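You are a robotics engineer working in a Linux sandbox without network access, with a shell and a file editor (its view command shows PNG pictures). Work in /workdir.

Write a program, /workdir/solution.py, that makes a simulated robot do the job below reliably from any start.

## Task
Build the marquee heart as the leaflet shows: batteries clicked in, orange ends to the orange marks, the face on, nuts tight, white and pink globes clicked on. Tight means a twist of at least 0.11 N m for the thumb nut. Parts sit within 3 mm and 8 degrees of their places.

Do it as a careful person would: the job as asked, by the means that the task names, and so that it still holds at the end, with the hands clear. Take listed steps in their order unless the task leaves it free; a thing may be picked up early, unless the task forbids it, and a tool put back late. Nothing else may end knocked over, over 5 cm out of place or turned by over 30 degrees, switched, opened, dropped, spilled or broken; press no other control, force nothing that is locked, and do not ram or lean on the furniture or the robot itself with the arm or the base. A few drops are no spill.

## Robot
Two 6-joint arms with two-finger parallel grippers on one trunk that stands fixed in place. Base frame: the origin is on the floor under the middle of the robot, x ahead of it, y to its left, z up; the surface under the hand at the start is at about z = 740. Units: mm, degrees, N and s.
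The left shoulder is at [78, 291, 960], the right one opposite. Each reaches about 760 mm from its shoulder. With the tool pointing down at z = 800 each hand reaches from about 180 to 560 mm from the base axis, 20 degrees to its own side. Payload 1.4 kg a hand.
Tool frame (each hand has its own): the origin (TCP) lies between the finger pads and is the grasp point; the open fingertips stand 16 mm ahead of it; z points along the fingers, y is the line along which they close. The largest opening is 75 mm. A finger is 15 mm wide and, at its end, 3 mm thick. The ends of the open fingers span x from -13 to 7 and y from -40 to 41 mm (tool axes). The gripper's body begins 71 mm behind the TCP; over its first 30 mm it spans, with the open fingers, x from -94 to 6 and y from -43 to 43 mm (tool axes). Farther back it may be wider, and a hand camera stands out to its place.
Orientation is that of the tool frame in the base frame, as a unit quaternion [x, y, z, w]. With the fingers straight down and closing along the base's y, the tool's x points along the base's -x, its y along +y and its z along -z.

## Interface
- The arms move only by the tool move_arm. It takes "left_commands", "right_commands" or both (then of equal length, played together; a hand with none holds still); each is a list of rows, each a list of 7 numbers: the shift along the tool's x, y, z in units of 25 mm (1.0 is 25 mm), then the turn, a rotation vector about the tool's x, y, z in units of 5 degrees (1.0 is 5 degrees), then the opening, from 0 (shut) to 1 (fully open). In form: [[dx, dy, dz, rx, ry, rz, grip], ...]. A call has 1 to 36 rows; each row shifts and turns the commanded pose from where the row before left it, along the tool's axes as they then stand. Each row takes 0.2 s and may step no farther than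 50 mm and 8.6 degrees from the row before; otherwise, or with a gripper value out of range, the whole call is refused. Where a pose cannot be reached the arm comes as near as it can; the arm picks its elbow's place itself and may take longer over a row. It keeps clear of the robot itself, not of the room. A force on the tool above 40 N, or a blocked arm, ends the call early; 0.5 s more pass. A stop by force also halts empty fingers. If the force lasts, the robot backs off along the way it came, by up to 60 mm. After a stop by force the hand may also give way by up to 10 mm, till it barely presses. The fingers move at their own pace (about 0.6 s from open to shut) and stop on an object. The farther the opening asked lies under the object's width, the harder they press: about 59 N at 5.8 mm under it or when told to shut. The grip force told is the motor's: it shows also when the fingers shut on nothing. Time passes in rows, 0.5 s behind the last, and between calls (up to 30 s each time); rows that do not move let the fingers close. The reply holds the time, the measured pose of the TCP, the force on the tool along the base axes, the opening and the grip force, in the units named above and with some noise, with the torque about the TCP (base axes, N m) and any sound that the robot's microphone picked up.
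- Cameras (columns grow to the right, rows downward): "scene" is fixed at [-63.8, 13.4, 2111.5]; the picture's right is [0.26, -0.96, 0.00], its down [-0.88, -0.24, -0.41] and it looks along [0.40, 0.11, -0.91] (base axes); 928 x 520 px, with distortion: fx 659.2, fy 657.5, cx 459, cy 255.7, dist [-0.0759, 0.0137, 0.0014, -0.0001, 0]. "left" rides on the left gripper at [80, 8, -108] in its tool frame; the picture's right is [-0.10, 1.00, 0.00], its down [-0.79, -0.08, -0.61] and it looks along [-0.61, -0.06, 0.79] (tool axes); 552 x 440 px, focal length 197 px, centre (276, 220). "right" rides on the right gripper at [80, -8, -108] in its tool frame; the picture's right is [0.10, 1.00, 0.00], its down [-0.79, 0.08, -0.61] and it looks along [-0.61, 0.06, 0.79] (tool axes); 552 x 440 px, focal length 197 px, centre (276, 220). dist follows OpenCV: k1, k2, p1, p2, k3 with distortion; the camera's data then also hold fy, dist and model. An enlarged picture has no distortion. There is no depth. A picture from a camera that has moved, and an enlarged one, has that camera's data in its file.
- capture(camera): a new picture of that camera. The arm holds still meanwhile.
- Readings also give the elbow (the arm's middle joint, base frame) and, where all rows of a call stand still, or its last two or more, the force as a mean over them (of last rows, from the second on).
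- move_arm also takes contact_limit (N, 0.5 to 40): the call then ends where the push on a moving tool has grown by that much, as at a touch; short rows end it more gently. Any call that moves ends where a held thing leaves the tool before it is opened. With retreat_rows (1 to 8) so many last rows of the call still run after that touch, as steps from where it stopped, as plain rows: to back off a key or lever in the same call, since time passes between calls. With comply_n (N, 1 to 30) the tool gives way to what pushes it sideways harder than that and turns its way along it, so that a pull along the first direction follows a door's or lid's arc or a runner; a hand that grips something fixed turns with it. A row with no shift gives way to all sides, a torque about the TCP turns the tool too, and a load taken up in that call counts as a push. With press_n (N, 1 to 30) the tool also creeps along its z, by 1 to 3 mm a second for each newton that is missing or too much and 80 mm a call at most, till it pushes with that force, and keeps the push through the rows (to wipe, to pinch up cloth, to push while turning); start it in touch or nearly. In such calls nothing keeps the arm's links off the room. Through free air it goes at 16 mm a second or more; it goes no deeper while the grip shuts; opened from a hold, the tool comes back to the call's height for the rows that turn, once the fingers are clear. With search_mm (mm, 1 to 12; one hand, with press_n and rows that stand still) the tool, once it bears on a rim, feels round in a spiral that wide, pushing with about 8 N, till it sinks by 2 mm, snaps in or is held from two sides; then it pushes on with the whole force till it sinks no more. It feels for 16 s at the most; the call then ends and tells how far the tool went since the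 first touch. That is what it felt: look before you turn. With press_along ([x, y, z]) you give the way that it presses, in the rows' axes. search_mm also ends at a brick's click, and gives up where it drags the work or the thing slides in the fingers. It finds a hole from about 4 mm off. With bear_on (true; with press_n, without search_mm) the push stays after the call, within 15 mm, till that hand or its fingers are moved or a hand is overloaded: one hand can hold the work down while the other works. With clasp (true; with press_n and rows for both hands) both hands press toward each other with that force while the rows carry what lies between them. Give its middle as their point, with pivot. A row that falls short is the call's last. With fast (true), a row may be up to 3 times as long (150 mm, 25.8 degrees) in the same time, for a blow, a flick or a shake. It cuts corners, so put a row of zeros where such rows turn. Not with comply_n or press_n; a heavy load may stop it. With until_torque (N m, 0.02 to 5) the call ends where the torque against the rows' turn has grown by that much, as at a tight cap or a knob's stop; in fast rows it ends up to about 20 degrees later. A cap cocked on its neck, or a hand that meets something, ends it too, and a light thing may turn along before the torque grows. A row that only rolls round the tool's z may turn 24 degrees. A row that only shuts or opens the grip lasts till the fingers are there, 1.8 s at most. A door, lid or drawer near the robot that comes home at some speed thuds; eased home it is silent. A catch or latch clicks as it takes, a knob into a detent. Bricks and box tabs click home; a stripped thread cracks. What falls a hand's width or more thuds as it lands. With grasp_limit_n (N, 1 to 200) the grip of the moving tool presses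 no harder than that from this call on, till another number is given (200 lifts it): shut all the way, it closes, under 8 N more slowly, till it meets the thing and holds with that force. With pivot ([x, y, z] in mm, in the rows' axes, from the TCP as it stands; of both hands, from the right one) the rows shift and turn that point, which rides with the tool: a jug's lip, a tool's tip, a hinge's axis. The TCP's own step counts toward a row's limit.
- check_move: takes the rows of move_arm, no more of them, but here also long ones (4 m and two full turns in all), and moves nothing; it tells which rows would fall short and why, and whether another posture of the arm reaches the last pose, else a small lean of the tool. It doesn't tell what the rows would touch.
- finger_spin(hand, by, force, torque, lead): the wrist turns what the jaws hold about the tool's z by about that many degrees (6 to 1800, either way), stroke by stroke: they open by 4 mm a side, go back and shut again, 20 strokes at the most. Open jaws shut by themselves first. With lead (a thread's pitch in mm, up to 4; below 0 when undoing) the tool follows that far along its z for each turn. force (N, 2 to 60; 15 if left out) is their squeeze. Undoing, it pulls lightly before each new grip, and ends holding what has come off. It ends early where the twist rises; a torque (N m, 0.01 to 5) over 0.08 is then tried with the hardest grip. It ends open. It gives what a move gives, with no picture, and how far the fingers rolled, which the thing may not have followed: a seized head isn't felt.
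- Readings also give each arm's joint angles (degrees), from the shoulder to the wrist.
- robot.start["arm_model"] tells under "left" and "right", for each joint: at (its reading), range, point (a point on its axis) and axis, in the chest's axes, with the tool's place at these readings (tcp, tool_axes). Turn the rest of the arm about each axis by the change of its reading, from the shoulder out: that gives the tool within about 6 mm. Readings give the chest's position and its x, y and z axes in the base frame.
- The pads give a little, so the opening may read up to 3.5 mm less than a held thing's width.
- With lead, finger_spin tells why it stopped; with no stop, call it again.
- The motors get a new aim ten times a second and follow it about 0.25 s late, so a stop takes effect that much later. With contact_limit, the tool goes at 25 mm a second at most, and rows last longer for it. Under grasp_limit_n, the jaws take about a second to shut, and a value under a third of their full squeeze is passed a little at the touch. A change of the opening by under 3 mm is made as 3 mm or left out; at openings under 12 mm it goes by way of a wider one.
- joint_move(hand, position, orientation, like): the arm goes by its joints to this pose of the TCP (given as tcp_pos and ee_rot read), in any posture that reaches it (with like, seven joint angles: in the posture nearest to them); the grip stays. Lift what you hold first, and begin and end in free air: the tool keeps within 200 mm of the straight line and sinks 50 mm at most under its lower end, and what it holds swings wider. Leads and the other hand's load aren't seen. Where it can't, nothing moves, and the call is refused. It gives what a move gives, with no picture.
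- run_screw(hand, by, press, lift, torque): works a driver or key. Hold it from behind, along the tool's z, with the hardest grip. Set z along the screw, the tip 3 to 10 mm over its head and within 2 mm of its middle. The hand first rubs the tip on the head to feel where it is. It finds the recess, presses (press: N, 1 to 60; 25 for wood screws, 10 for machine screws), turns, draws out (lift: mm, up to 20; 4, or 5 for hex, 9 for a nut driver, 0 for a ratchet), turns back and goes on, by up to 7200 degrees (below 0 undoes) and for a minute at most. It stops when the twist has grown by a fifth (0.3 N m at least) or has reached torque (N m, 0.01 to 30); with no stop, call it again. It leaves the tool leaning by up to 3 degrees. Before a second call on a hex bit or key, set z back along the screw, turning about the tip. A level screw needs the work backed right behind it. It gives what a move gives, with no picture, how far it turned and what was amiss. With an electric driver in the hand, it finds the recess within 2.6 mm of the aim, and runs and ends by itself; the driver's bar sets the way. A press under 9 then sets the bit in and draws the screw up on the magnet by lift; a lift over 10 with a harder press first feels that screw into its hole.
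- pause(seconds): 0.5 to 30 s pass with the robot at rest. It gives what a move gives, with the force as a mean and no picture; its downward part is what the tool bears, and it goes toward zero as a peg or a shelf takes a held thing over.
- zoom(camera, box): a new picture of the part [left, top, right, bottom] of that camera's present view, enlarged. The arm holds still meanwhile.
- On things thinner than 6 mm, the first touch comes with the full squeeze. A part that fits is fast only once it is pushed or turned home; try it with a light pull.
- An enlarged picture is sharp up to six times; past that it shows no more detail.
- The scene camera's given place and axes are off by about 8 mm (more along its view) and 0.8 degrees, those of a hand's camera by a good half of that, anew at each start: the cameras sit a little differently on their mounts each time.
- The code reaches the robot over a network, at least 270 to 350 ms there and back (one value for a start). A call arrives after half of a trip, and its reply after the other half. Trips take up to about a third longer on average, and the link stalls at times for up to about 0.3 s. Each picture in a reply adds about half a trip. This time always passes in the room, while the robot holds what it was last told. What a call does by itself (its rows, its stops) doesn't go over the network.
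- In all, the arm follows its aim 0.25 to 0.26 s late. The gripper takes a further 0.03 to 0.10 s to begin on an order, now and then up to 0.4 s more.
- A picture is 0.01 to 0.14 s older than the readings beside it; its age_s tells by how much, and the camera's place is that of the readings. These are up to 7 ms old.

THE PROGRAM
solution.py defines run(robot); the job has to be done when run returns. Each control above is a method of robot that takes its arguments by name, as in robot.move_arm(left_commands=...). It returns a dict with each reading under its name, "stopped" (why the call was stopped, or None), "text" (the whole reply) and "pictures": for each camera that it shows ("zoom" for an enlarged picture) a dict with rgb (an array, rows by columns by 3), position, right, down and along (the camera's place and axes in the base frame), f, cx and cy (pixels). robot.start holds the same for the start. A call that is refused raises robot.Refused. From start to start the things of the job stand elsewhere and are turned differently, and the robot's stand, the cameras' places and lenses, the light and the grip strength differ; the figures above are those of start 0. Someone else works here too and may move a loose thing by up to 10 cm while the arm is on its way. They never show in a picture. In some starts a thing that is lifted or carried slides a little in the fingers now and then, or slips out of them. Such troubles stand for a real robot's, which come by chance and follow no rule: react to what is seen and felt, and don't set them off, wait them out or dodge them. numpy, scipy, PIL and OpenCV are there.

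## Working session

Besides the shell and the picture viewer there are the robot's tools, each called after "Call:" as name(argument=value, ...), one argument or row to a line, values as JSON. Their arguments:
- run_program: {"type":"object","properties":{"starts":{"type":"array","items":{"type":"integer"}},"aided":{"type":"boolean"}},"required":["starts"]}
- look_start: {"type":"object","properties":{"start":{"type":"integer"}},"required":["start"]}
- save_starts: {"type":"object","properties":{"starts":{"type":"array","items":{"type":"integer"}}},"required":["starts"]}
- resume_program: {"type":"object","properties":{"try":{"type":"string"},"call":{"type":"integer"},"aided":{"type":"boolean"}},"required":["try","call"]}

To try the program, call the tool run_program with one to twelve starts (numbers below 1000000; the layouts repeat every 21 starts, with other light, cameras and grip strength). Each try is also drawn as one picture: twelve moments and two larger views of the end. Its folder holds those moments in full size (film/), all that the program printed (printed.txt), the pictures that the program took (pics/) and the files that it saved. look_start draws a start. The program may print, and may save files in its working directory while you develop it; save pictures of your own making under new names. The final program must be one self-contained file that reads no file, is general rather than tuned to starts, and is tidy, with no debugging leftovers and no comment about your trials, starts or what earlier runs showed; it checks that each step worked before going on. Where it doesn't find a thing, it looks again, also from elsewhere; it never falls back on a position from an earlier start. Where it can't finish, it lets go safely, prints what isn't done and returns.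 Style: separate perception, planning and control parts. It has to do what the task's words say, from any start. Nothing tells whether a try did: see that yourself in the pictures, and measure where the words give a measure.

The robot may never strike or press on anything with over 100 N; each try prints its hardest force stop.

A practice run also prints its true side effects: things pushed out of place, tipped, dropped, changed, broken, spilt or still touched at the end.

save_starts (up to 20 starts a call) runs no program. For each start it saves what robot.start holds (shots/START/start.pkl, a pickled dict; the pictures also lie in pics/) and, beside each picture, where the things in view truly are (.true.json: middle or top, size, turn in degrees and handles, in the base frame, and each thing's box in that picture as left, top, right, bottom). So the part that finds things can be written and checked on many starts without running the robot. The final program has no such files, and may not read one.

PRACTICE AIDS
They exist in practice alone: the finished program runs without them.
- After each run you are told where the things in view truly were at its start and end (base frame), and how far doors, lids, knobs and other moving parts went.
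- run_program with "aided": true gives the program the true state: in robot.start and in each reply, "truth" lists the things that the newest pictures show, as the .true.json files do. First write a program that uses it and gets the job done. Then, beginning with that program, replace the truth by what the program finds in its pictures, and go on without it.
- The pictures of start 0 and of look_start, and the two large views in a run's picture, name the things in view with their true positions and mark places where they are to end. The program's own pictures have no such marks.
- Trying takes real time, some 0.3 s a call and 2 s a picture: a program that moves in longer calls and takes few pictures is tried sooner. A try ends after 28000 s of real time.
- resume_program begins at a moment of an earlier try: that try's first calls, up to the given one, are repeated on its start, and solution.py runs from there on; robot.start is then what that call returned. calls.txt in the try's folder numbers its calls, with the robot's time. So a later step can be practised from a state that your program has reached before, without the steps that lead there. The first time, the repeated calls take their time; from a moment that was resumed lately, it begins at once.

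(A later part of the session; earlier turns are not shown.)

```bash
cd /workdir && cat src/50_job.py
```

```text
# ======================================================================================
# The job
# ======================================================================================

SNUG = 0.09  # N m: a nut begins to bear
TIGHT = 0.15  # the twist that the task asks for, with a margin
FIRM = 0.24  # more than the friction of the wrist and of the thread can add up to


class Workbench:
    """Both arms at the table: getting about, looking, taking things up and putting them down."""

    def __init__(self, robot):
        self.arms = [Arm(robot, "left"), Arm(robot, "right")]
        self.models = [arm.model for arm in self.arms]
        self.arm = self.arms[1]  # the one at work; the other is kept out of its way
        self.scene = Scene()
        self.held = self.hold = None  # the thing in the hand and its pose in the tool frame
        self.taken_from = None  # how to put it back
        self.box_lost = False

    def relief(self, without=None):
        things = [thing for thing in self.scene.things if thing not in (without, self.held)]
        return Relief(self.scene.ground, [solid for thing in things for solid in thing.bulk])

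    def has_room(self, tool, gap):
        cost = strain(self.arm.model, tool[None]) + crowding(self.relief(), tool[None], np.array([round(gap)]))
        return np.isfinite(cost[0])

    def go(self, pose, gap=None):
        points = hand_points(round(max(self.arm.opening, gap or 0)))
        if self.held:
            points = np.concatenate([points, *(solid[::3] for solid in Thing(self.held.kind, self.hold).bulk)])
        if gap:
            self.arm.grip = gap / FULL_OPENING
        self.arm.follow(route(self.arm.model, self.relief(), points, self.arm.pose, pose, 28 if self.held else 40))

    def slide(self, pose, step=10, touching=False):
        self.arm.follow(line(self.arm.pose, pose, step), touching)

    def park(self):
        self.go(self.arm.model.forward(self.arm.model.home))

    def use(self, arm):
        if arm is not self.arm:
            self.park()
            self.arm = arm

    def survey(self):
        """Pictures of the whole table."""
        views = []
        for arm, rows in zip(self.arms, ((420, 190), (-60, -320))):
            self.use(arm)
            for y, xs in zip(rows, ((290, 460, 650), (650, 460, 290))):
                for x in xs:
                    target = np.array([x, y, TABLE])
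                    self.go(survey_pose(arm.model, self.relief(), target), FULL_OPENING)
                    views += [arm.look(target[None], 276), arm.look()]
        return views[::2] + views[1::2]

    def calibrate(self):
        """Calibrates both arms on the box and the face. Returns the pictures of the box."""
        scene = self.scene
        sightings = {scene.box: [], scene.face: []}
        for arm, thing, count in ((1, scene.box, 8), (0, scene.box, 8), (0, scene.face, 3)):
            self.use(self.arms[arm])
            for pose in calibration_poses(self.arm.model, self.relief(), thing.centre, count):
                self.go(pose)
                view = self.arm.look(thing.centre + at_height(135 * circle(12), 20))
                sighting = find_heart(view, thing.kind, thing.centre, 120)
                if sighting.share > 0.55:
                    sightings[thing].append(sighting)
        for least in (0, 0.5, 0.55):
            if any(sum(s.view.model is model for s in sightings.get(scene.box, [])) < 5 for model in self.models):
                raise Failed("the box doesn't show well enough")
            for thing, pose in zip(list(sightings), calibrate(self.models, list(sightings.values()))):
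                thing.pose, views = pose, [sighting.view for sighting in sightings.pop(thing)]
                for view in views:
                    view.place()
                    sighting = fit([view], SHAPES[thing.kind], pose, spread_of(3, 3, 1, 1))
                    if sighting.share > least:
                        sightings.setdefault(thing, []).append(sighting)
        return [sighting.view for sighting in sightings[scene.box]]

    def get_ready(self):
        """Takes stock of the table. Returns the way in which each battery is to point."""
        self.scene = scene = Scene()
        for model in self.models:
            model.errors = np.zeros(len(model.SPREAD))
        views = self.survey()
        box, face = (locate_heart(views, kind) for kind in ("box", "face"))
        if box is None or face is None:
            raise Failed("the box and the face aren't both to be found")
        scene.box, scene.face = Thing("box", flat_on_table(box)), Thing("face", flat_on_table(face))
        scene.map_table(views)
        close_views = self.calibrate()
        for view in views:
            view.place()
        scene.map_table(views)
        for kind in PARTS:
            scene.take_stock(views, kind)
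        return [marked_end(close_views, scene.box.pose, holder) for holder in HOLDERS]

    def look_from(self, point, distance, away_from=(), part=None):
        """Brings the camera to view a point, though not along any of the given directions.

        It looks from above, or, for a part that lies there, from a side on which nothing hides it.
        """
        model = self.arm.model
        poses, sights = viewpoints(model, self.relief(), point, 150, (distance, 1.3 * distance, 1.7 * distance), 12)
        if not len(poses):
            raise Failed("the place can't be looked at")
        eyes, slant = pos(poses @ model.mount), 38 * DEG if part else 0
        costs = (2 * (angle_between(sights, -Z) - slant) ** 2 + length(eyes - point) / distance
                 + 0.2 * length(model.solve(poses) - self.arm.q))
        if part:
            costs += 3 * self.relief(part).hides(point, eyes)
        for direction in away_from:
            costs += 4 * np.maximum(30 * DEG - angle_between(sights, direction), 0)
        self.go(poses[np.argmin(costs)], None if self.held else FULL_OPENING)

    def search(self, kind, near=None, tries=0):
        """Looks for the parts of a kind that are missing: round a point from three sides, then everywhere."""
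        scene, views = self.scene, []
        for centre in (None,) if near is None else (near, near, near, None):
            if centre is None:
                views = self.survey()
            else:
                self.look_from(near, 260, [near - view.eye for view in views])
                views += [self.arm.look(near + at_height(130 * circle(8), 0))]
            if scene.take_stock(views, kind, centre, tries):
                break

    def lose(self, thing, near):
        self.scene.parts.remove(thing)
        self.search(thing.kind, near, thing.tries)

    def refresh(self, thing):
        """Looks at a part from where the hand is. Returns whether it is still about there."""
        return self.scene.recheck(self.arm.look(thing.centre + at_height(45 * circle(4), 0), 120), thing)

    def peek(self, thing, gap):
        """If a part is hidden from here, looks from elsewhere and comes back. Returns whether it showed."""
        here = self.arm.pose
        if not self.relief(thing).hides(thing.centre, pos(here @ self.arm.model.mount)):
            return False
        self.look_from(thing.centre, 190, [thing.centre - view.eye for view in thing.views], thing)
        showed = self.refresh(thing)
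        self.go(here, gap)
        return showed

    def measure(self, kind, pose, tilt=0.3):
        """The box, the face or the two together, as seen from where the hand is."""
        view = self.arm.look(carry(pose, at_height(OUTLINE, 30)))
        others = self.scene.solids_near(pos(pose), 150, but=[self.scene.box, self.scene.face, self.held])
        if self.held:
            view.hide(Thing(self.held.kind, view.tool @ self.hold).bulk)
        seen = fit([view], SHAPES[kind], pose, spread_of(5, 1.5, tilt, 3), others, (9, 6, 4, 2, 1))
        if kind == "heart" and seen.share > 0.5:
            seen.pose = fit([view], SHAPES["post tops"], seen.pose, spread_of(1, 0.2, 0.1, 0.4), others, (2, 1)).pose
        return seen

    def find_again(self, kind, near):
        """The pose of the box, the face or the two together: seen from above a point, or found anywhere."""
        self.look_from(near, 300)
        pose = locate_heart([self.arm.look()], kind)
        if pose is None:
            arm, pose = self.arm, locate_heart(self.survey(), kind)
            self.use(arm)
        if pose is None:
            raise Failed(f"the {kind} isn't to be found")
        return flat_on_table(pose) if pose[2, 3] < TABLE + 5 and pose[2, 2] > np.cos(2.5 * DEG) else pose

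    def measure_box(self):
        """The pose of the box as this hand sees it."""
        seen = self.measure(self.scene.box_looks, self.scene.box.pose)
        self.box_lost = seen.share < 0.45
        if self.box_lost:
            raise Failed("the box isn't where it was")
        self.scene.move_box(seen.pose)
        return seen.pose

    def measure_hold(self, slack=0.7):
        """Looks how the held thing sits in the fingers."""
        view = self.arm.look(np.concatenate(Thing(self.held.kind, self.arm.pose @ self.hold).solids), 130)
        seen = fit_held(view, self.held.kind, self.hold, slack)
        self.hold = inverse(view.tool) @ seen.pose
        return seen

    def plan(self, thing, goal):
        """The next transfer on a thing's way to its goal (with none: into the open), if a hand can get at it."""
        grip, relief = GRIPS[thing.kind], self.relief(thing)
        spots = free_spots(self.scene, relief)
        if goal is None:
            return plan_rescue(self.models, relief, thing, spots)
        sources = [Station(self.models, grip, pose) for pose in starting_poses(thing)]
        rests = [Station(self.models, grip, pose, cost) for pose, cost in resting_poses(thing.kind, spots)
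                 if not any(alike(pose, used, 30, 20) for used in thing.rests)]
        goal = Station(self.models, grip, goal, grip.last_costs, max(round(grip.width + 6), 14), 2)
        goal.check(relief)
        if np.isinf(goal.costs).all():
            raise Failed("no hand can get at its seat")
        any_way_up = thing.kind in ("battery", "face")
        transfer = plan_transfer(relief, sources, rests, goal, lambda pose: any_way_up or pose[2, 2] > 0.95)
        return transfer if transfer or thing.kind == "face" else plan_rescue(self.models, relief, thing, spots)

    def hover(self, thing, goal):
        """Brings a hand over a thing. Returns the transfer and the tool pose for taking it, if it is there."""
        transfer = self.plan(thing, goal)
        self.use(self.arms[transfer.arm if transfer else int(thing.centre[1] < 0)])
        if thing.kind == "face":
            thing.pose = self.find_again("face", thing.centre)
        elif not thing.views:
            sights = [thing.axis - Z, -thing.axis - Z]
            if transfer:
                sights.append(thing.centre - pos(shifted(transfer.pick, 45 * Z) @ self.arm.model.mount))
            self.look_from(thing.centre, 190, sights, thing)
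            if not self.refresh(thing):
                return None
        for _ in range(4):
            transfer, expected = self.plan(thing, goal), thing.pose
            if not transfer:
                thing.views = {}
                raise Failed("no hand can get at it")
            self.use(self.arms[transfer.arm])
            self.go(shifted(transfer.pick, 45 * way_out(transfer.pick)), transfer.gap)
            if thing.kind == "face":
                seen = self.measure("face", thing.pose, 5)
                thing.pose = seen.pose if seen.share > 0.6 else self.find_again("face", thing.centre)
            elif not (self.refresh(thing) or self.peek(thing, transfer.gap)):
                return None
            if alike(thing.pose, expected, 6, 9):
                if thing.kind == "face":
                    return transfer, thing.pose @ inverse(expected) @ transfer.pick
                return transfer, shifted(transfer.pick, thing.centre - pos(expected))
        raise Failed("it isn't clear how it lies")

    def take(self, thing, transfer, tool):
        """From above the thing: down to this tool pose, grip, and up again."""
        grip = GRIPS[thing.kind]
        self.slide(shifted(tool, 25 * way_out(tool)))
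        self.slide(tool, 7)
        if self.arm.settle(tool, 10 * Z) > 6.5:
            thing.views = {}
            self.slide(shifted(tool, 45 * way_out(tool)), 8)
            raise Failed("the fingers don't get round it")
        self.hold = inverse(self.arm.pose) @ thing.pose
        self.held, thing.views, self.taken_from = thing, {}, (tool, thing.pose, transfer.gap)
        self.arm.set_fingers(0, grasp_limit_n=grip.force)
        if self.holding():
            self.slide(shifted(tool, 40 * Z), 8)
        if not self.holding():
            raise Failed("it isn't in the fingers")
        self.measure_hold(1.7)

    def holding(self):
        span = np.ptp(np.concatenate(Thing(self.held.kind, self.hold).solids)[:, 1])
        width = min(GRIPS[self.held.kind].width, span)
        return max(width - 3.5, width / 2) < self.arm.opening < span + 2

    def let_go(self, gap):
        """Opens the fingers and draws the hand back."""
        self.arm.set_fingers(gap)
        self.held = None
        self.slide(shifted(self.arm.pose, 45 * way_out(self.arm.pose)), 8)

    def put_down(self, planned, pose, gap):
        """Sets the held thing down, turned as nearly to this pose as the room for the hand allows."""
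        thing = self.held
        self.go(shifted(planned, 25 * Z))
        self.measure_hold()
        floor = TABLE + on_map(self.relief().heights, pos(pose))
        for share in (1, 0.7, 0.4, 0):
            tool = aligned(planned, self.hold, pose, ORIGIN, share)
            corners = np.concatenate(Thing(thing.kind, tool @ self.hold).solids)
            tool = shifted(tool, (floor - corners[:, 2].min()) * Z)
            if self.has_room(tool, gap):
                break
        self.slide(shifted(tool, 5 * Z), 7)
        self.slide(shifted(tool, -3 * Z), 2.5, touching=True)
        thing.pose, thing.rests = tool @ self.hold, (*thing.rests[-2:], pose)
        self.let_go(gap)
        if thing.kind != "face":
            self.refresh(thing)

    def fetch(self, kind, seat):
        """Takes up a part in a hold that suits its seat. Returns the tool pose that puts it there."""
        scene, thing = self.scene, None
        for _ in range(10):
            thing = thing or self.choose(kind, pos(scene.box.pose @ seat))
            found = self.hover(thing, scene.box.pose @ seat)
            if not found:
                self.lose(thing, thing.centre)
                thing = None
                continue
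            transfer, tool = found
            self.take(thing, transfer, tool)
            if transfer.last:
                return transfer.place
            self.put_down(transfer.place, transfer.target, transfer.gap)
        raise Failed("it can't be brought into a hold that suits its seat")

    def bring_near(self):
        """Brings in the parts that lie at the very end of the arms' reach, before the heart is in the way."""
        for thing in list(self.scene.parts):
            if thing.tries < 2 and min(length((thing.centre - pos(model.base))[:2]) for model in self.models) > 675:
                thing.tries += 1
                found = self.hover(thing, None)
                if found:
                    transfer, tool = found
                    self.take(thing, transfer, tool)
                    self.put_down(transfer.place, transfer.target, transfer.gap)

    def choose(self, kind, seat):
        """A loose part of a kind: one that blocks the seat, else one little tried, on the heart, well seen, near."""
        scene = self.scene
        if kind in PARTS and all(part.tries > 1 for part in scene.loose(kind)):
            self.search(kind)
        if not scene.loose(kind):
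            raise Failed("there is none to be found")
        thing = min(scene.loose(kind), key=lambda part: (
            length(part.centre - seat) > 25,
            part.tries - 2.5 * (part.centre[2] > TABLE + DECK) + (part.quality < 0.65),
            length(part.centre - scene.box.centre)))
        thing.tries += 1
        return thing

    def recover(self):
        """After a failure: frees the hand, and finds again what has fallen or moved."""
        thing = self.held
        if thing:
            self.arm.set_fingers(0)
            if self.holding():
                self.slide(shifted(self.arm.pose, 25 * Z), 7)
                self.put_down(*self.taken_from)
            else:
                thing.pose = flat_on_table(self.arm.pose @ self.hold)
                self.let_go(max(self.arm.opening + 8, GRIPS[thing.kind].gaps.min()))
                if thing.kind != "face":
                    self.lose(thing, thing.centre + 14 * Z)
        if self.box_lost:
            self.scene.move_box(self.find_again(self.scene.box_looks, self.scene.box.centre))
            self.box_lost = False


@dataclass
class Step:
    name: str
    kind: str
    seat: np.ndarray  # the part's pose in the frame of the box
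    part: Thing = None  # once it is on that seat
    presses: int = 0
    done: bool = False


def leaflet_steps():
    steps = [Step(f"battery {i + 1}", "battery", frame(position=at_height(holder, HOLDER_FLOOR + CELL_RADIUS)))
             for i, holder in enumerate(HOLDERS)]
    steps.append(Step("the face", "face", frame(position=BOX_HEIGHT * Z)))
    for kind, places, foot in (("nut", STUDS, HUB_END), ("white globe", POSTS[::2], NECK_END),
                               ("pink globe", POSTS[1::2], NECK_END)):
        steps += [Step(f"{kind} {i + 1}", kind, frame(position=at_height(place, DECK + foot)))
                  for i, place in enumerate(places)]
    return steps


class Job(Workbench):
    """The steps of the leaflet, each checked before the next."""

    ATTEMPTS = 6

    def __init__(self, robot):
        super().__init__(robot)
        self.steps = leaflet_steps()

    def persist(self, name, action, *arguments):
        """Tries an action till it works, and returns what it gives."""
        for _ in range(self.ATTEMPTS):
            try:
                self.recover()
                return action(*arguments)
            except Failed as failure:
                print(f"{name}: {failure}")
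        raise Failed(f"{name} didn't work in {self.ATTEMPTS} attempts")

    def prepare(self):
        for arm in self.arms:
            self.persist("tucking the arms in", arm.tuck_in)
        for step, direction in zip(self.steps, self.persist("taking stock", self.get_ready)):
            step.seat = frame_along(direction, pos(step.seat))
        with suppress(Failed):
            self.persist("bringing far parts near", self.bring_near)

    def do(self, step):
        action = {"face": self.put_face_on, "nut": self.screw_nut_on}.get(step.kind, self.click_in)
        self.persist(step.name, action, step)
        step.done = True

    def offer(self, planned, seat, point, above, entered, aside):
        """Lowers the held part from a height above its seat till it is less than entered over it and aside from it.

        point is the point of the part that has to meet the seat. Returns the tool pose for the seated part.
        """
        self.go(shifted(planned, (above + 12) * Z))
        allowance = np.zeros(3)  # for the way in which the arm keeps missing
        for attempt in range(8):
            self.measure_hold()
            tool = aligned(planned, self.hold, self.measure_box() @ seat, point)
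            correction = angle_between(axis_of(tool), axis_of(planned))
            if correction > 10 * DEG and not self.has_room(tool, self.arm.opening + 7):
                raise Failed("it has slid too far in the fingers")
            for _ in range(5):
                self.arm.follow([shifted(tool, allowance + (above + height) * Z) for height in (9, 9, 6, 3, 1, 0)])
                miss = at_height(self.offset_from(tool, point), 0)
                if length(miss) < 1.3:
                    break
                allowance -= 0.5 * miss
            self.slide(shifted(tool, allowance - 2 * Z), 2, touching=True)
            self.arm.push(shifted(tool, self.offset_from(tool, point)[2] * Z), pos(self.hold), downward(1.5, 3))
            offset = self.offset_from(tool, point)
            if offset[2] < entered and length(offset[:2]) < aside + 2 * attempt:
                return tool
            allowance -= 0.4 * at_height(offset, 0).clip(-3, 3)
            self.slide(shifted(tool, (above + 12) * Z), 7)
        raise Failed("it doesn't find its seat")

    def offset_from(self, tool, point):
        return carry(self.arm.pose @ self.hold, point) - carry(tool @ self.hold, point)

    def leave(self, step):
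        """Lets go of the held part on its seat."""
        step.part, self.held.seat = self.held, step.seat
        self.scene.move_box(self.scene.box.pose)
        self.let_go(max(GRIPS[step.kind].width + 7, 15))

    def take_back(self, step, why):
        """Counts a part that isn't on its seat as a loose one again."""
        step.part.seat, step.part = None, None
        raise Failed(why)

    def inspect(self, step):
        """How far a part is from its seat, as a twist in the axes of the box."""
        box = self.measure_box()
        expected = box @ step.seat
        view = self.arm.look(np.concatenate(Thing(step.kind, expected).solids), 130)
        others = self.scene.solids_near(pos(expected), 70, but=[step.part])
        shape, spread = SHAPES[step.kind], spread_of(1.5, 2, 4, 4)
        seen = max((fit([view], shape, shifted(expected, height * Z), spread, others, reaches)
                    for height, reaches in ((0, (5, 3, 2, 1)), (0, (2, 1)), (2.5, (2, 1)), (5, (2, 1)))),
                   key=lambda sighting: sighting.merit)
        if seen.share < 0.4 and not has_colour(view, step.part):
            self.take_back(step, "it isn't on its seat")
        return (twist_between(expected, seen.pose).reshape(2, 3) @ rot(box)).ravel()

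    def press(self, step, tool):
        """Presses the held part down, harder and harder, till it clicks. Returns whether it did."""
        arm, point = self.arm, pos(self.hold)
        step.presses += 1
        for force in (10, 17, 23, 28, 32, 36)[:(5 + step.presses) // 2]:
            arm.push(tool, point, downward(force - 3, force), 2)
            if "snap" in arm.heard or length(arm.force) > 31:
                break
        arm.push(tool, point, downward(8, 3, 0), 2)
        return "snap" in arm.heard

    def click_in(self, step):
        if not step.part:
            planned = self.fetch(step.kind, step.seat)
            approach = (ORIGIN, 14, 9, 4) if step.kind == "battery" else (-NECK_END * Z, 13, 5, 6)
            self.arm.heard = ""
            if not any(self.press(step, self.offer(planned, step.seat, *approach)) for _ in range(2)):
                raise Failed("it doesn't click in")
            self.leave(step)
        self.inspect(step)

    def lay_face_on(self, step):
        planned = self.fetch("face", step.seat)
        aside = 60 * unit(at_height(self.scene.box.centre - pos(planned), 0)) + 45 * Z
        for _ in range(5):
            self.go(shifted(self.scene.box.pose @ step.seat @ inverse(self.hold), aside))
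            self.measure_hold()
            goal = self.measure_box() @ step.seat
            self.slide(shifted(goal @ inverse(self.hold), 22 * Z))
            self.measure_hold()
            tool = goal @ inverse(self.hold)
            self.slide(shifted(tool, -2 * Z), 2, touching=True)
            self.measure_hold()
            if carry(inverse(goal) @ self.arm.pose @ self.hold, at_height(POSTS, 0))[:, 2].max() < 4:
                break
            self.slide(shifted(tool, 30 * Z), 7)
        else:
            raise Failed("it doesn't go over the posts")
        self.leave(step)

    def put_face_on(self, step):
        if not step.part:
            self.lay_face_on(step)
        self.look_from(step.part.centre, 230)
        miss = self.inspect(step)
        if length(miss[:3]) > 3 or length(miss[3:]) > 2 * DEG:
            self.take_back(step, "it doesn't lie flat on the box")

    def screw_nut_on(self, step):
        if not step.part:
            planned = self.fetch("nut", step.seat)
            self.offer(planned, step.seat, -HUB_END * Z, 12, 9, 3.1)
            self.leave(step)
        miss = self.inspect(step)
        if length(miss[:2]) > 3.5 or miss[2] < -2.5 or length(miss[3:5]) > 12 * DEG:
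            self.take_back(step, "it isn't on its stud, hub down")
        self.tighten(step, np.clip(miss[2], 0, THREAD_LENGTH))
        if self.inspect(step)[2] > 1.5:
            raise Failed("it is tight before it is down")

    def tighten(self, step, height):
        """Turns a nut down from a height over its seat, stroke by stroke, till it has twice been felt tight."""
        number, planned = plan_stroke(self.models, self.relief(step.part), step.part.pose)
        self.use(self.arms[number])
        arm, centre = self.arm, step.part.centre
        point = carry(inverse(planned[0]), centre)
        self.go(shifted(planned[0], 22 * Z), STROKE_GAP)
        friction = self.twist(shifted(planned[:5], 22 * Z), point, 0)
        arm.follow(shifted(planned[4::-1], 22 * Z))
        arm.settle(shifted(planned[0], 18 * Z), point)
        box, twist, times_tight = self.measure_box(), 0, 0
        try:
            while times_tight < 2:
                if height < -6:
                    raise Failed("it doesn't get tight")
                stroke = shifted(planned, pos(box @ step.seat) + max(height, 0) * Z - centre)
                if twist > SNUG or height < -3:
                    turns, torque = self.turn_nut(stroke[:6], point, 45, 12, 1, friction + FIRM)
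                elif height < 1:
                    turns, torque = self.turn_nut(stroke, point, 28, 8, 7, friction + SNUG)
                else:
                    turns, torque = self.turn_nut(stroke, point, 14, 5, len(stroke), friction + SNUG)
                before, box = box, self.measure_box()
                height, twist = height - THREAD_PITCH * turns, torque - friction
                must_be_down = height < -3 or twist_between(before, box)[5] < -3 * DEG
                times_tight += twist > (TIGHT if must_be_down else FIRM)
        finally:
            self.let_go(STROKE_GAP)

    def turn_nut(self, stroke, point, squeeze, press, rows, enough):
        """One stroke there and back. The torque is felt every so many rows, and the stroke ends when it is enough.

        Returns the turns made and the highest torque.
        """
        arm, torque = self.arm, -np.inf
        self.slide(stroke[0], 4, touching=True)
        arm.set_fingers(0, grasp_limit_n=squeeze)
        if abs(arm.opening - 2 * NUT_RADIUS) > 3.5:
            raise Failed("it isn't between the fingers")
        for piece in np.split(np.arange(len(stroke)), range(max(rows, 3), len(stroke), rows)):
            torque, last = max(torque, self.twist(stroke[piece], point, press)), piece[-1]
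            if torque > enough:
                break
        arm.push(stroke[last], point, downward(2, 0))
        arm.set_fingers(STROKE_GAP)
        arm.follow(stroke[last::-1])
        return (last - 1.5) * STROKE_STEP / 360, torque

    def twist(self, poses, point, press):
        """Turns the hand while it presses down. Returns the torque against a clockwise turn."""
        self.arm.push(poses, point, downward(*[press] * len(poses)))
        return self.arm.torque[2]

    def look_over(self):
        """A last look at the heart: a globe that is gone from its seat is to be done again."""
        self.look_from(self.scene.box.centre + DECK * Z, 260)
        self.measure_box()
        view = self.arm.look(carry(self.scene.box.pose, at_height(OUTLINE, DECK + NECK_END)))
        for step in self.steps:
            if "globe" in step.kind and view.shows(step.part.centre) and not has_colour(view, step.part):
                step.part.seat, step.part, step.done = None, None, False

    def build(self):
        self.prepare()
        for _ in range(3):
            undone = [step for step in self.steps if not step.done]
            for step in undone:
                self.do(step)
            if undone:
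                self.persist("the last look", self.look_over)

    def finish(self):
        """Puts back what is in the hand and takes the hand away."""
        self.persist("clearing the hands", self.park)


def run(robot):
    job = Job(robot)
    for stage in (job.build, job.finish):
        try:
            stage()
        except Failed as failure:
            print(f"Giving up: {failure}")
    undone = [step.name for step in job.steps if not step.done]
    print("Not done: " + ", ".join(undone) if undone else "The heart is built.")
```

```bash
cd /workdir && cat src/10_geometry.py
```

```text
"""Builds the marquee heart: batteries, face, thumb nuts, white globes, pink globes.

Parts of this file: geometry and models, perception, planning, control, the job.
Lengths are in mm, angles in radians, and poses are 4 x 4 matrices in the base frame.
"""
from contextlib import suppress
from dataclasses import dataclass, field
from functools import cache
from itertools import product

import cv2
import numpy as np
from scipy import ndimage
from scipy.optimize import least_squares
from scipy.spatial.transform import Rotation

cv2.setNumThreads(1)

# ======================================================================================
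# Geometry and models
# ======================================================================================

DEG = np.pi / 180
X, Y, Z = np.eye(3)
ORIGIN = np.zeros(3)
TABLE = 740.0
GRID_ORIGIN, GRID_SHAPE = np.array([60, -680]), (840, 1480)  # maps of the table: 1 mm cells, x by y
GRID = np.int16(np.stack(np.indices(GRID_SHAPE), -1) + GRID_ORIGIN)
WALL = 255  # on a map, this height stands for any height


def length(v):
    return np.linalg.norm(v, axis=-1)


def unit(v):
    v = np.asarray(v, float)
    return v / np.maximum(length(v), 1e-9)[..., None]


def turn(vector):
    """Rotation matrices of rotation vectors."""
    vector = np.asarray(vector, float)
    return Rotation.from_rotvec(vector.reshape(-1, 3)).as_matrix().reshape(*vector.shape[:-1], 3, 3)


def about(axis, angle):
    return turn(np.asarray(angle, float)[..., None] * axis)


def turn_vector(rotation):
    return Rotation.from_matrix(rotation.reshape(-1, 3, 3)).as_rotvec().reshape(rotation.shape[:-1])


def angle_between(a, b):
    return np.arctan2(length(np.cross(a, b)), np.sum(a * b, -1))


def swing(a, b):
    """The shortest rotation that takes direction a to direction b."""
    return about(unit(np.cross(a, b)), angle_between(a, b))


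def frame(rotation=np.eye(3), position=(0, 0, 0)):
    position = np.asarray(position, float)
    pose = np.zeros(np.broadcast_shapes(rotation.shape[:-2], position.shape[:-1]) + (4, 4))
    pose[..., :3, :3], pose[..., :3, 3], pose[..., 3, 3] = rotation, position, 1
    return pose


def frame_along(axis, position):
    """A pose whose z is the given axis and whose y is level."""
    axis = unit(axis)
    side = unit(np.cross(Z, axis + 1e-6 * X))
    return frame(np.stack([np.cross(side, axis), side, axis], -1), position)


def rot(pose):
    return pose[..., :3, :3]


def pos(pose):
    return pose[..., :3, 3]


def axis_of(pose):
    return pose[..., :3, 2]


def yaw_of(pose):
    return np.arctan2(pose[..., 1, 0], pose[..., 0, 0])


def inverse(pose):
    back = np.swapaxes(rot(pose), -1, -2)
    return frame(back, -(back @ pos(pose)[..., None])[..., 0])


def shifted(pose, offset):
    return frame(rot(pose), pos(pose) + offset)


def nudged(pose, twist):
    """The pose shifted by twist[:3] and turned about its own origin by twist[3:]."""
    return frame(turn(twist[..., 3:]) @ rot(pose), pos(pose) + twist[..., :3])


def twist_between(start, end):
    return np.concatenate([pos(end) - pos(start),
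                           turn_vector(rot(end) @ np.swapaxes(rot(start), -1, -2))], -1)


def alike(a, b, distance, degrees):
    """Whether two poses have nearly the same place and axis."""
    return length(pos(a) - pos(b)) < distance and angle_between(axis_of(a), axis_of(b)) < degrees * DEG


def carry(pose, points):
    """Points given in a pose's own frame (or in each of many poses), in the outer frame."""
    points = np.asarray(points, float)
    if points.ndim == 1:
        return rot(pose) @ points + pos(pose)
    return points @ np.swapaxes(rot(pose), -1, -2) + pos(pose)[..., None, :]


def at_height(xy, z):
    xy = np.asarray(xy, float)[..., :2]
    return np.concatenate([xy, np.broadcast_to(z, xy.shape[:-1])[..., None]], -1)


def on_map(layer, points):
    cells = np.round(np.asarray(points)[..., :2] - GRID_ORIGIN).astype(int)
    return layer.ravel()[np.ravel_multi_index((cells[..., 0], cells[..., 1]), GRID_SHAPE, mode="clip")]


def in_trunk(points):
    """Which points are over the room that the robot keeps free round its trunk and shoulders."""
    return points[..., 0] < np.interp(np.abs(points[..., 1]), (190, 260, 360, 400), (160, 105, 105, 0))


def circle(count):
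    angles = np.arange(count) * 2 * np.pi / count
    return np.c_[np.cos(angles), np.sin(angles)]


def lathe(*rings, centre=(0, 0), count=28):
    """Corner points of a convex solid of revolution with these (radius, z) rings."""
    return np.concatenate([at_height(circle(count) * r + centre, z) for r, z in rings])


def block(xs, ys, zs):
    return np.array(list(product(xs, ys, zs)), float)


def prism(corners, low, high):
    return np.r_[at_height(corners, low), at_height(corners, high)]


def mirrored(half):
    """Completes the right half of a heart figure, listed from the tip to the notch."""
    return np.array(half + [(-x, y) for x, y in half[::-1] if x > 0])


def along_polygon(corners, spacing):
    """Points along an anticlockwise polygon, with its outward normals."""
    points, normals = [], []
    for a, b in zip(corners, np.roll(corners, -1, 0)):
        count = max(1, round(length(b - a) / spacing))
        points += [a + (b - a) * (i + 0.5) / count for i in range(count)]
        normals += [unit([b[1] - a[1], a[0] - b[0]])] * count
    return np.array(points), np.array(normals)


# The kit. Box and face have their origin in the middle of the underside and the tip toward -y.
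LOBE = (52.06, 39.11) + 65.94 * circle(24)[np.arange(-3, 10)]
OUTLINE = mirrored([(0.0, -109.2), (6.85, -106.46), *LOBE, (0.0, 78.75)])
POSTS = mirrored([(0.0, -74.35), (30.45, -41.54), (60.92, -8.72), (88.37, 26.21), (78.54, 67.23),
                  (36.98, 74.42), (0.0, 51.88)])
STUDS = np.array([(0.0, -33.0), (52.05, 33.05), (-52.05, 33.05)])
HOLDERS = np.array([(0.0, -8.0), (0.0, 27.8)])
BOX_WALL, BOX_FLOOR, BOX_HEIGHT = 3.8, 5.0, 26.8
FACE_WALL, FACE_PLATE, FACE_HEIGHT = 3.8, 4.0, 18.0
DECK = BOX_HEIGHT + FACE_PLATE
POST_RADIUS, POST_SHOULDER, POST_TIP_RADIUS, POST_TOP = 4.6, 36.8, 2.5, 39.3
LED_RADIUS, LED_TOP = 2.6, 39.8
STUD_RADIUS, STUD_TOP, THREAD_LENGTH, THREAD_PITCH = 3.0, 37.8, 5.0, 1.0
POST_HOLE, STUD_HOLE = 5.43, 3.56
HOLDER_FLOOR, HOLDER_TOP, HOLDER_GAP, HOLDER_END = 7.8, 18.8, 12.5, 29.0

# Loose parts have their z along their axis: a globe's from the neck to the ball (origin in the
# middle of the ball), a nut's from the hub to the head (origin in the middle of the head), a
# battery's toward its orange end.
PARTS = {"battery": 2, "nut": 3, "white globe": 6, "pink globe": 6}
BALL, NECK_RADIUS, NECK_END = 12.58, 7.72, 19.6
NUT_RADIUS, NUT_HALF, NUT_BORE, HUB_RADIUS, HUB_END, COUNTERSINK = 10.48, 4.9, 3.2, 7.2, 9.9, 1.5
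CELL_RADIUS, CELL_HALF, CELL_BAND = 6.93, 24.4, 9.0
BOARD_HEIGHT, PEG_HEIGHT = 8.0, 6.0

# The hand, in the tool frame.
FULL_OPENING = 75.0
TOOL_DOWN = np.diag([-1.0, 1.0, -1.0])


def finger_section(z):
    """A finger's least x and its thickness at this z."""
    return -4.5 - 0.85 * (16 - z), np.interp(z, (-54, -10, 16), (23, 7, 3))


def hand_solids(opening):
    """Corner points of the convex pieces of the hand that its own camera can see."""
    solids = [block((-94, 8), (-47, 47), (-63, -95)), block((-74, -14), (-30, 30), (-90, -150))]
    for side, span in product((-1, 1), ((16, -10), (-10, -54, -70))):
        corners = []
        for z in span:
            back, thick = finger_section(z)
            corners += product((back, 6), (side * opening / 2, side * (opening / 2 + thick)), [z])
        solids.append(np.array(corners))
    return solids


class ArmModel:
    """Kinematics of one arm, with the errors of its readings and of its camera's mount.

    Joints: base, shoulder, elbow, wrist pitch, wrist yaw, roll.
    """

    LOW = np.array([-120, -88, 2, -88, -88, -118]) * DEG
    HIGH = np.array([120, 118, 175, 88, 88, 118]) * DEG
    BACKLASH = np.array([0.13, 0.01, 0.01, 0.02, 0.06, 0.01]) * DEG
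    SAG = np.array([0, 0.06, 0.02, 0.47, 0.65, 0]) * DEG  # per N m of gravity
    STIFFNESS = np.array([75, 75, 75, 19, 11, 9.0])  # N m per radian
    LINKS = np.array([(20, 0, 0), (0, 0, 264), (-60, 0, 245), (0, 0, 74), (0, 0, 0), (44, 0, 166.3)])
    AXES = np.array([Z, Y, Y, Y, -X, Z])
    MASSES = ((1, 1.4, (0, 0, 132)), (2, 1.0, (-30, 0, 122)), (3, 0.47, (0, 0, 37)),
              (4, 1.1, (0, 0, 59)))  # link, kg, centre
    # Expected size of the errors: joint zeros, sag, the camera's shift and turn, the base's.
    SPREAD = np.r_[np.array([0.5, 1, 1, 3, 1.5, 3, 0.03, 0.06, 0.12, 0.3]) * DEG,
                   [7.0] * 3, [0.4 * DEG] * 3, 14, 6, 4, np.array([0.3, 1, 0.1]) * DEG]

    def __init__(self, hand, start):
        self.hand = hand
        self.sign = 1 if hand == "left" else -1
        points = np.array(start["arm_model"][hand]["point"])
        self.nominal_base = frame(position=np.round(start["chest position"]) + at_height(points[0], points[1][2]))
        picture = start["pictures"][hand]
        self.home = np.array([25 * self.sign, -15, 108, 76, 0, 0]) * DEG  # out of the other arm's way
        self.errors = np.zeros(len(self.SPREAD))
        self.nominal_mount = inverse(self.read_pose(start)) @ camera_pose(picture)

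    @property
    def base(self):
        return nudged(self.nominal_base, self.errors[16:22])

    @property
    def mount(self):
        return nudged(self.nominal_mount, self.errors[10:16])

    def chain(self, q, base):
        """Place and rotation of each link, and the pose of the tool."""
        place, rotation = np.broadcast_to(pos(base), q.shape[:-1] + (3,)), rot(base)
        turns = turn(q[..., None] * self.AXES)
        places, rotations = [], []
        for i, link in enumerate(self.LINKS):
            rotation = rotation @ turns[..., i, :, :]
            places.append(place)
            rotations.append(rotation)
            place = place + rotation @ link
        return np.stack(places, -2), np.stack(rotations, -3), frame(rotation, place)

    def forward(self, q):
        return self.chain(q, self.base)[2]

    def jacobian(self, q, point):
        places, rotations, _ = self.chain(q, self.nominal_base)
        axes = (rotations @ self.AXES[..., None])[..., 0]
        return np.swapaxes(np.concatenate([np.cross(axes, point[..., None, :] - places), axes], -1), -1, -2)

    def overreach(self, q, point, wrench):
        """How far beyond their places the joints are commanded to put a force and a torque on a point."""
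        torques = (wrench * np.repeat([1e-3, 1], 3))[..., None, :] @ self.jacobian(q, point)
        return torques[..., 0, :] * (1 / self.STIFFNESS + self.SAG)

    def solve(self, pose):
        """Joint angles for tool poses; toward those that are out of reach, the arm is all but stretched."""
        pose = inverse(self.base) @ pose
        wrist = carry(pose, -self.LINKS[5])
        heading = np.arctan2(wrist[..., 1], wrist[..., 0])
        local = about(Z, -heading) @ rot(pose)
        yaw = np.arcsin(np.clip(local[..., 1, 2], -1, 1))
        pitch = np.arctan2(local[..., 0, 2], local[..., 2, 2]) % (2 * np.pi)
        roll = np.arctan2(local[..., 1, 0], local[..., 1, 1])
        out = length(wrist[..., :2]) - self.LINKS[0, 0] - self.LINKS[3, 2] * np.sin(pitch)
        up = wrist[..., 2] - self.LINKS[3, 2] * np.cos(pitch)
        upper, fore = length(self.LINKS[1:3])
        bend = np.arccos(np.clip((out ** 2 + up ** 2 - upper ** 2 - fore ** 2) / (2 * upper * fore), -1, 0.98))
        shoulder = np.arctan2(out, up) - np.arctan2(fore * np.sin(bend), upper + fore * np.cos(bend))
        elbow = bend - np.arctan2(self.LINKS[2, 0], self.LINKS[2, 2])
        return np.stack([heading, shoulder, elbow, pitch - shoulder - elbow, yaw, roll], -1)

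    def leeway(self, pose):
        """Degrees left to the nearest joint limit or to the stretched arm; below 0 if out of reach."""
        q, zeros = self.solve(pose), self.errors[:6]
        room = np.minimum(q - self.LOW - zeros.clip(min=0), self.HIGH + zeros.clip(max=0) - q) / DEG
        room[..., 2] = np.minimum(room[..., 2], (q[..., 2] / DEG - 27) / 3)
        return room.min(-1)

    def deviation(self, q, slack):
        """True minus read joint angles. slack (-1 to 1) is the side of the backlash taken up."""
        places, rotations, _ = self.chain(q, self.base)
        axes = (rotations @ self.AXES[..., None])[..., 0]
        torque = np.zeros(q.shape)
        for link, mass, centre in self.MASSES:
            lever = (places[..., link, :] + rotations[..., link, :, :] @ centre)[..., None, :] - places
            moment = lever[..., 0] * axes[..., 1] - lever[..., 1] * axes[..., 0]
            torque += 9.81e-3 * mass * moment * (np.arange(6) <= link)
        sag = self.SAG + np.r_[0, self.errors[6:10], 0]
        return self.errors[:6] + sag * torque - self.BACKLASH * slack

    def true_pose(self, q, slack):
        return self.forward(q + self.deviation(q, slack))

    def read_pose(self, reply):
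        rotation = Rotation.from_quat(reply[self.hand + "_ee_rot"]).as_matrix()
        return frame(rotation, reply[self.hand + "_tcp_pos"])

    def read_joints(self, reply):
        """Joint angles from all the rounded readings together."""
        told = np.array(reply[self.hand + "_joint angles"])
        q = np.array([-self.sign * told[0], told[1], told[3], told[4],
                      self.sign * (told[5] - 90), -self.sign * told[6]]) * DEG
        places, _, tool = self.chain(q, self.nominal_base)
        elbow = self.jacobian(q, places[2])[:3] * (np.arange(6) < 2)
        slopes = np.r_[self.jacobian(q, pos(tool)), elbow, np.eye(6)]
        misses = np.r_[twist_between(tool, self.read_pose(reply)),
                       reply[self.hand + "_elbow"] - places[2], np.zeros(6)]
        noise = np.repeat([0.1, 0.04 * DEG, 0.1, 0.04 * DEG, 0.04 * DEG], 3)
        return q + np.linalg.lstsq(slopes / noise[:, None], misses / noise, rcond=None)[0]


def camera_pose(picture):
    axes = np.array([picture["right"], picture["down"], picture["along"]], float).T
    return frame(Rotation.from_matrix(axes).as_matrix(), picture["position"])
```

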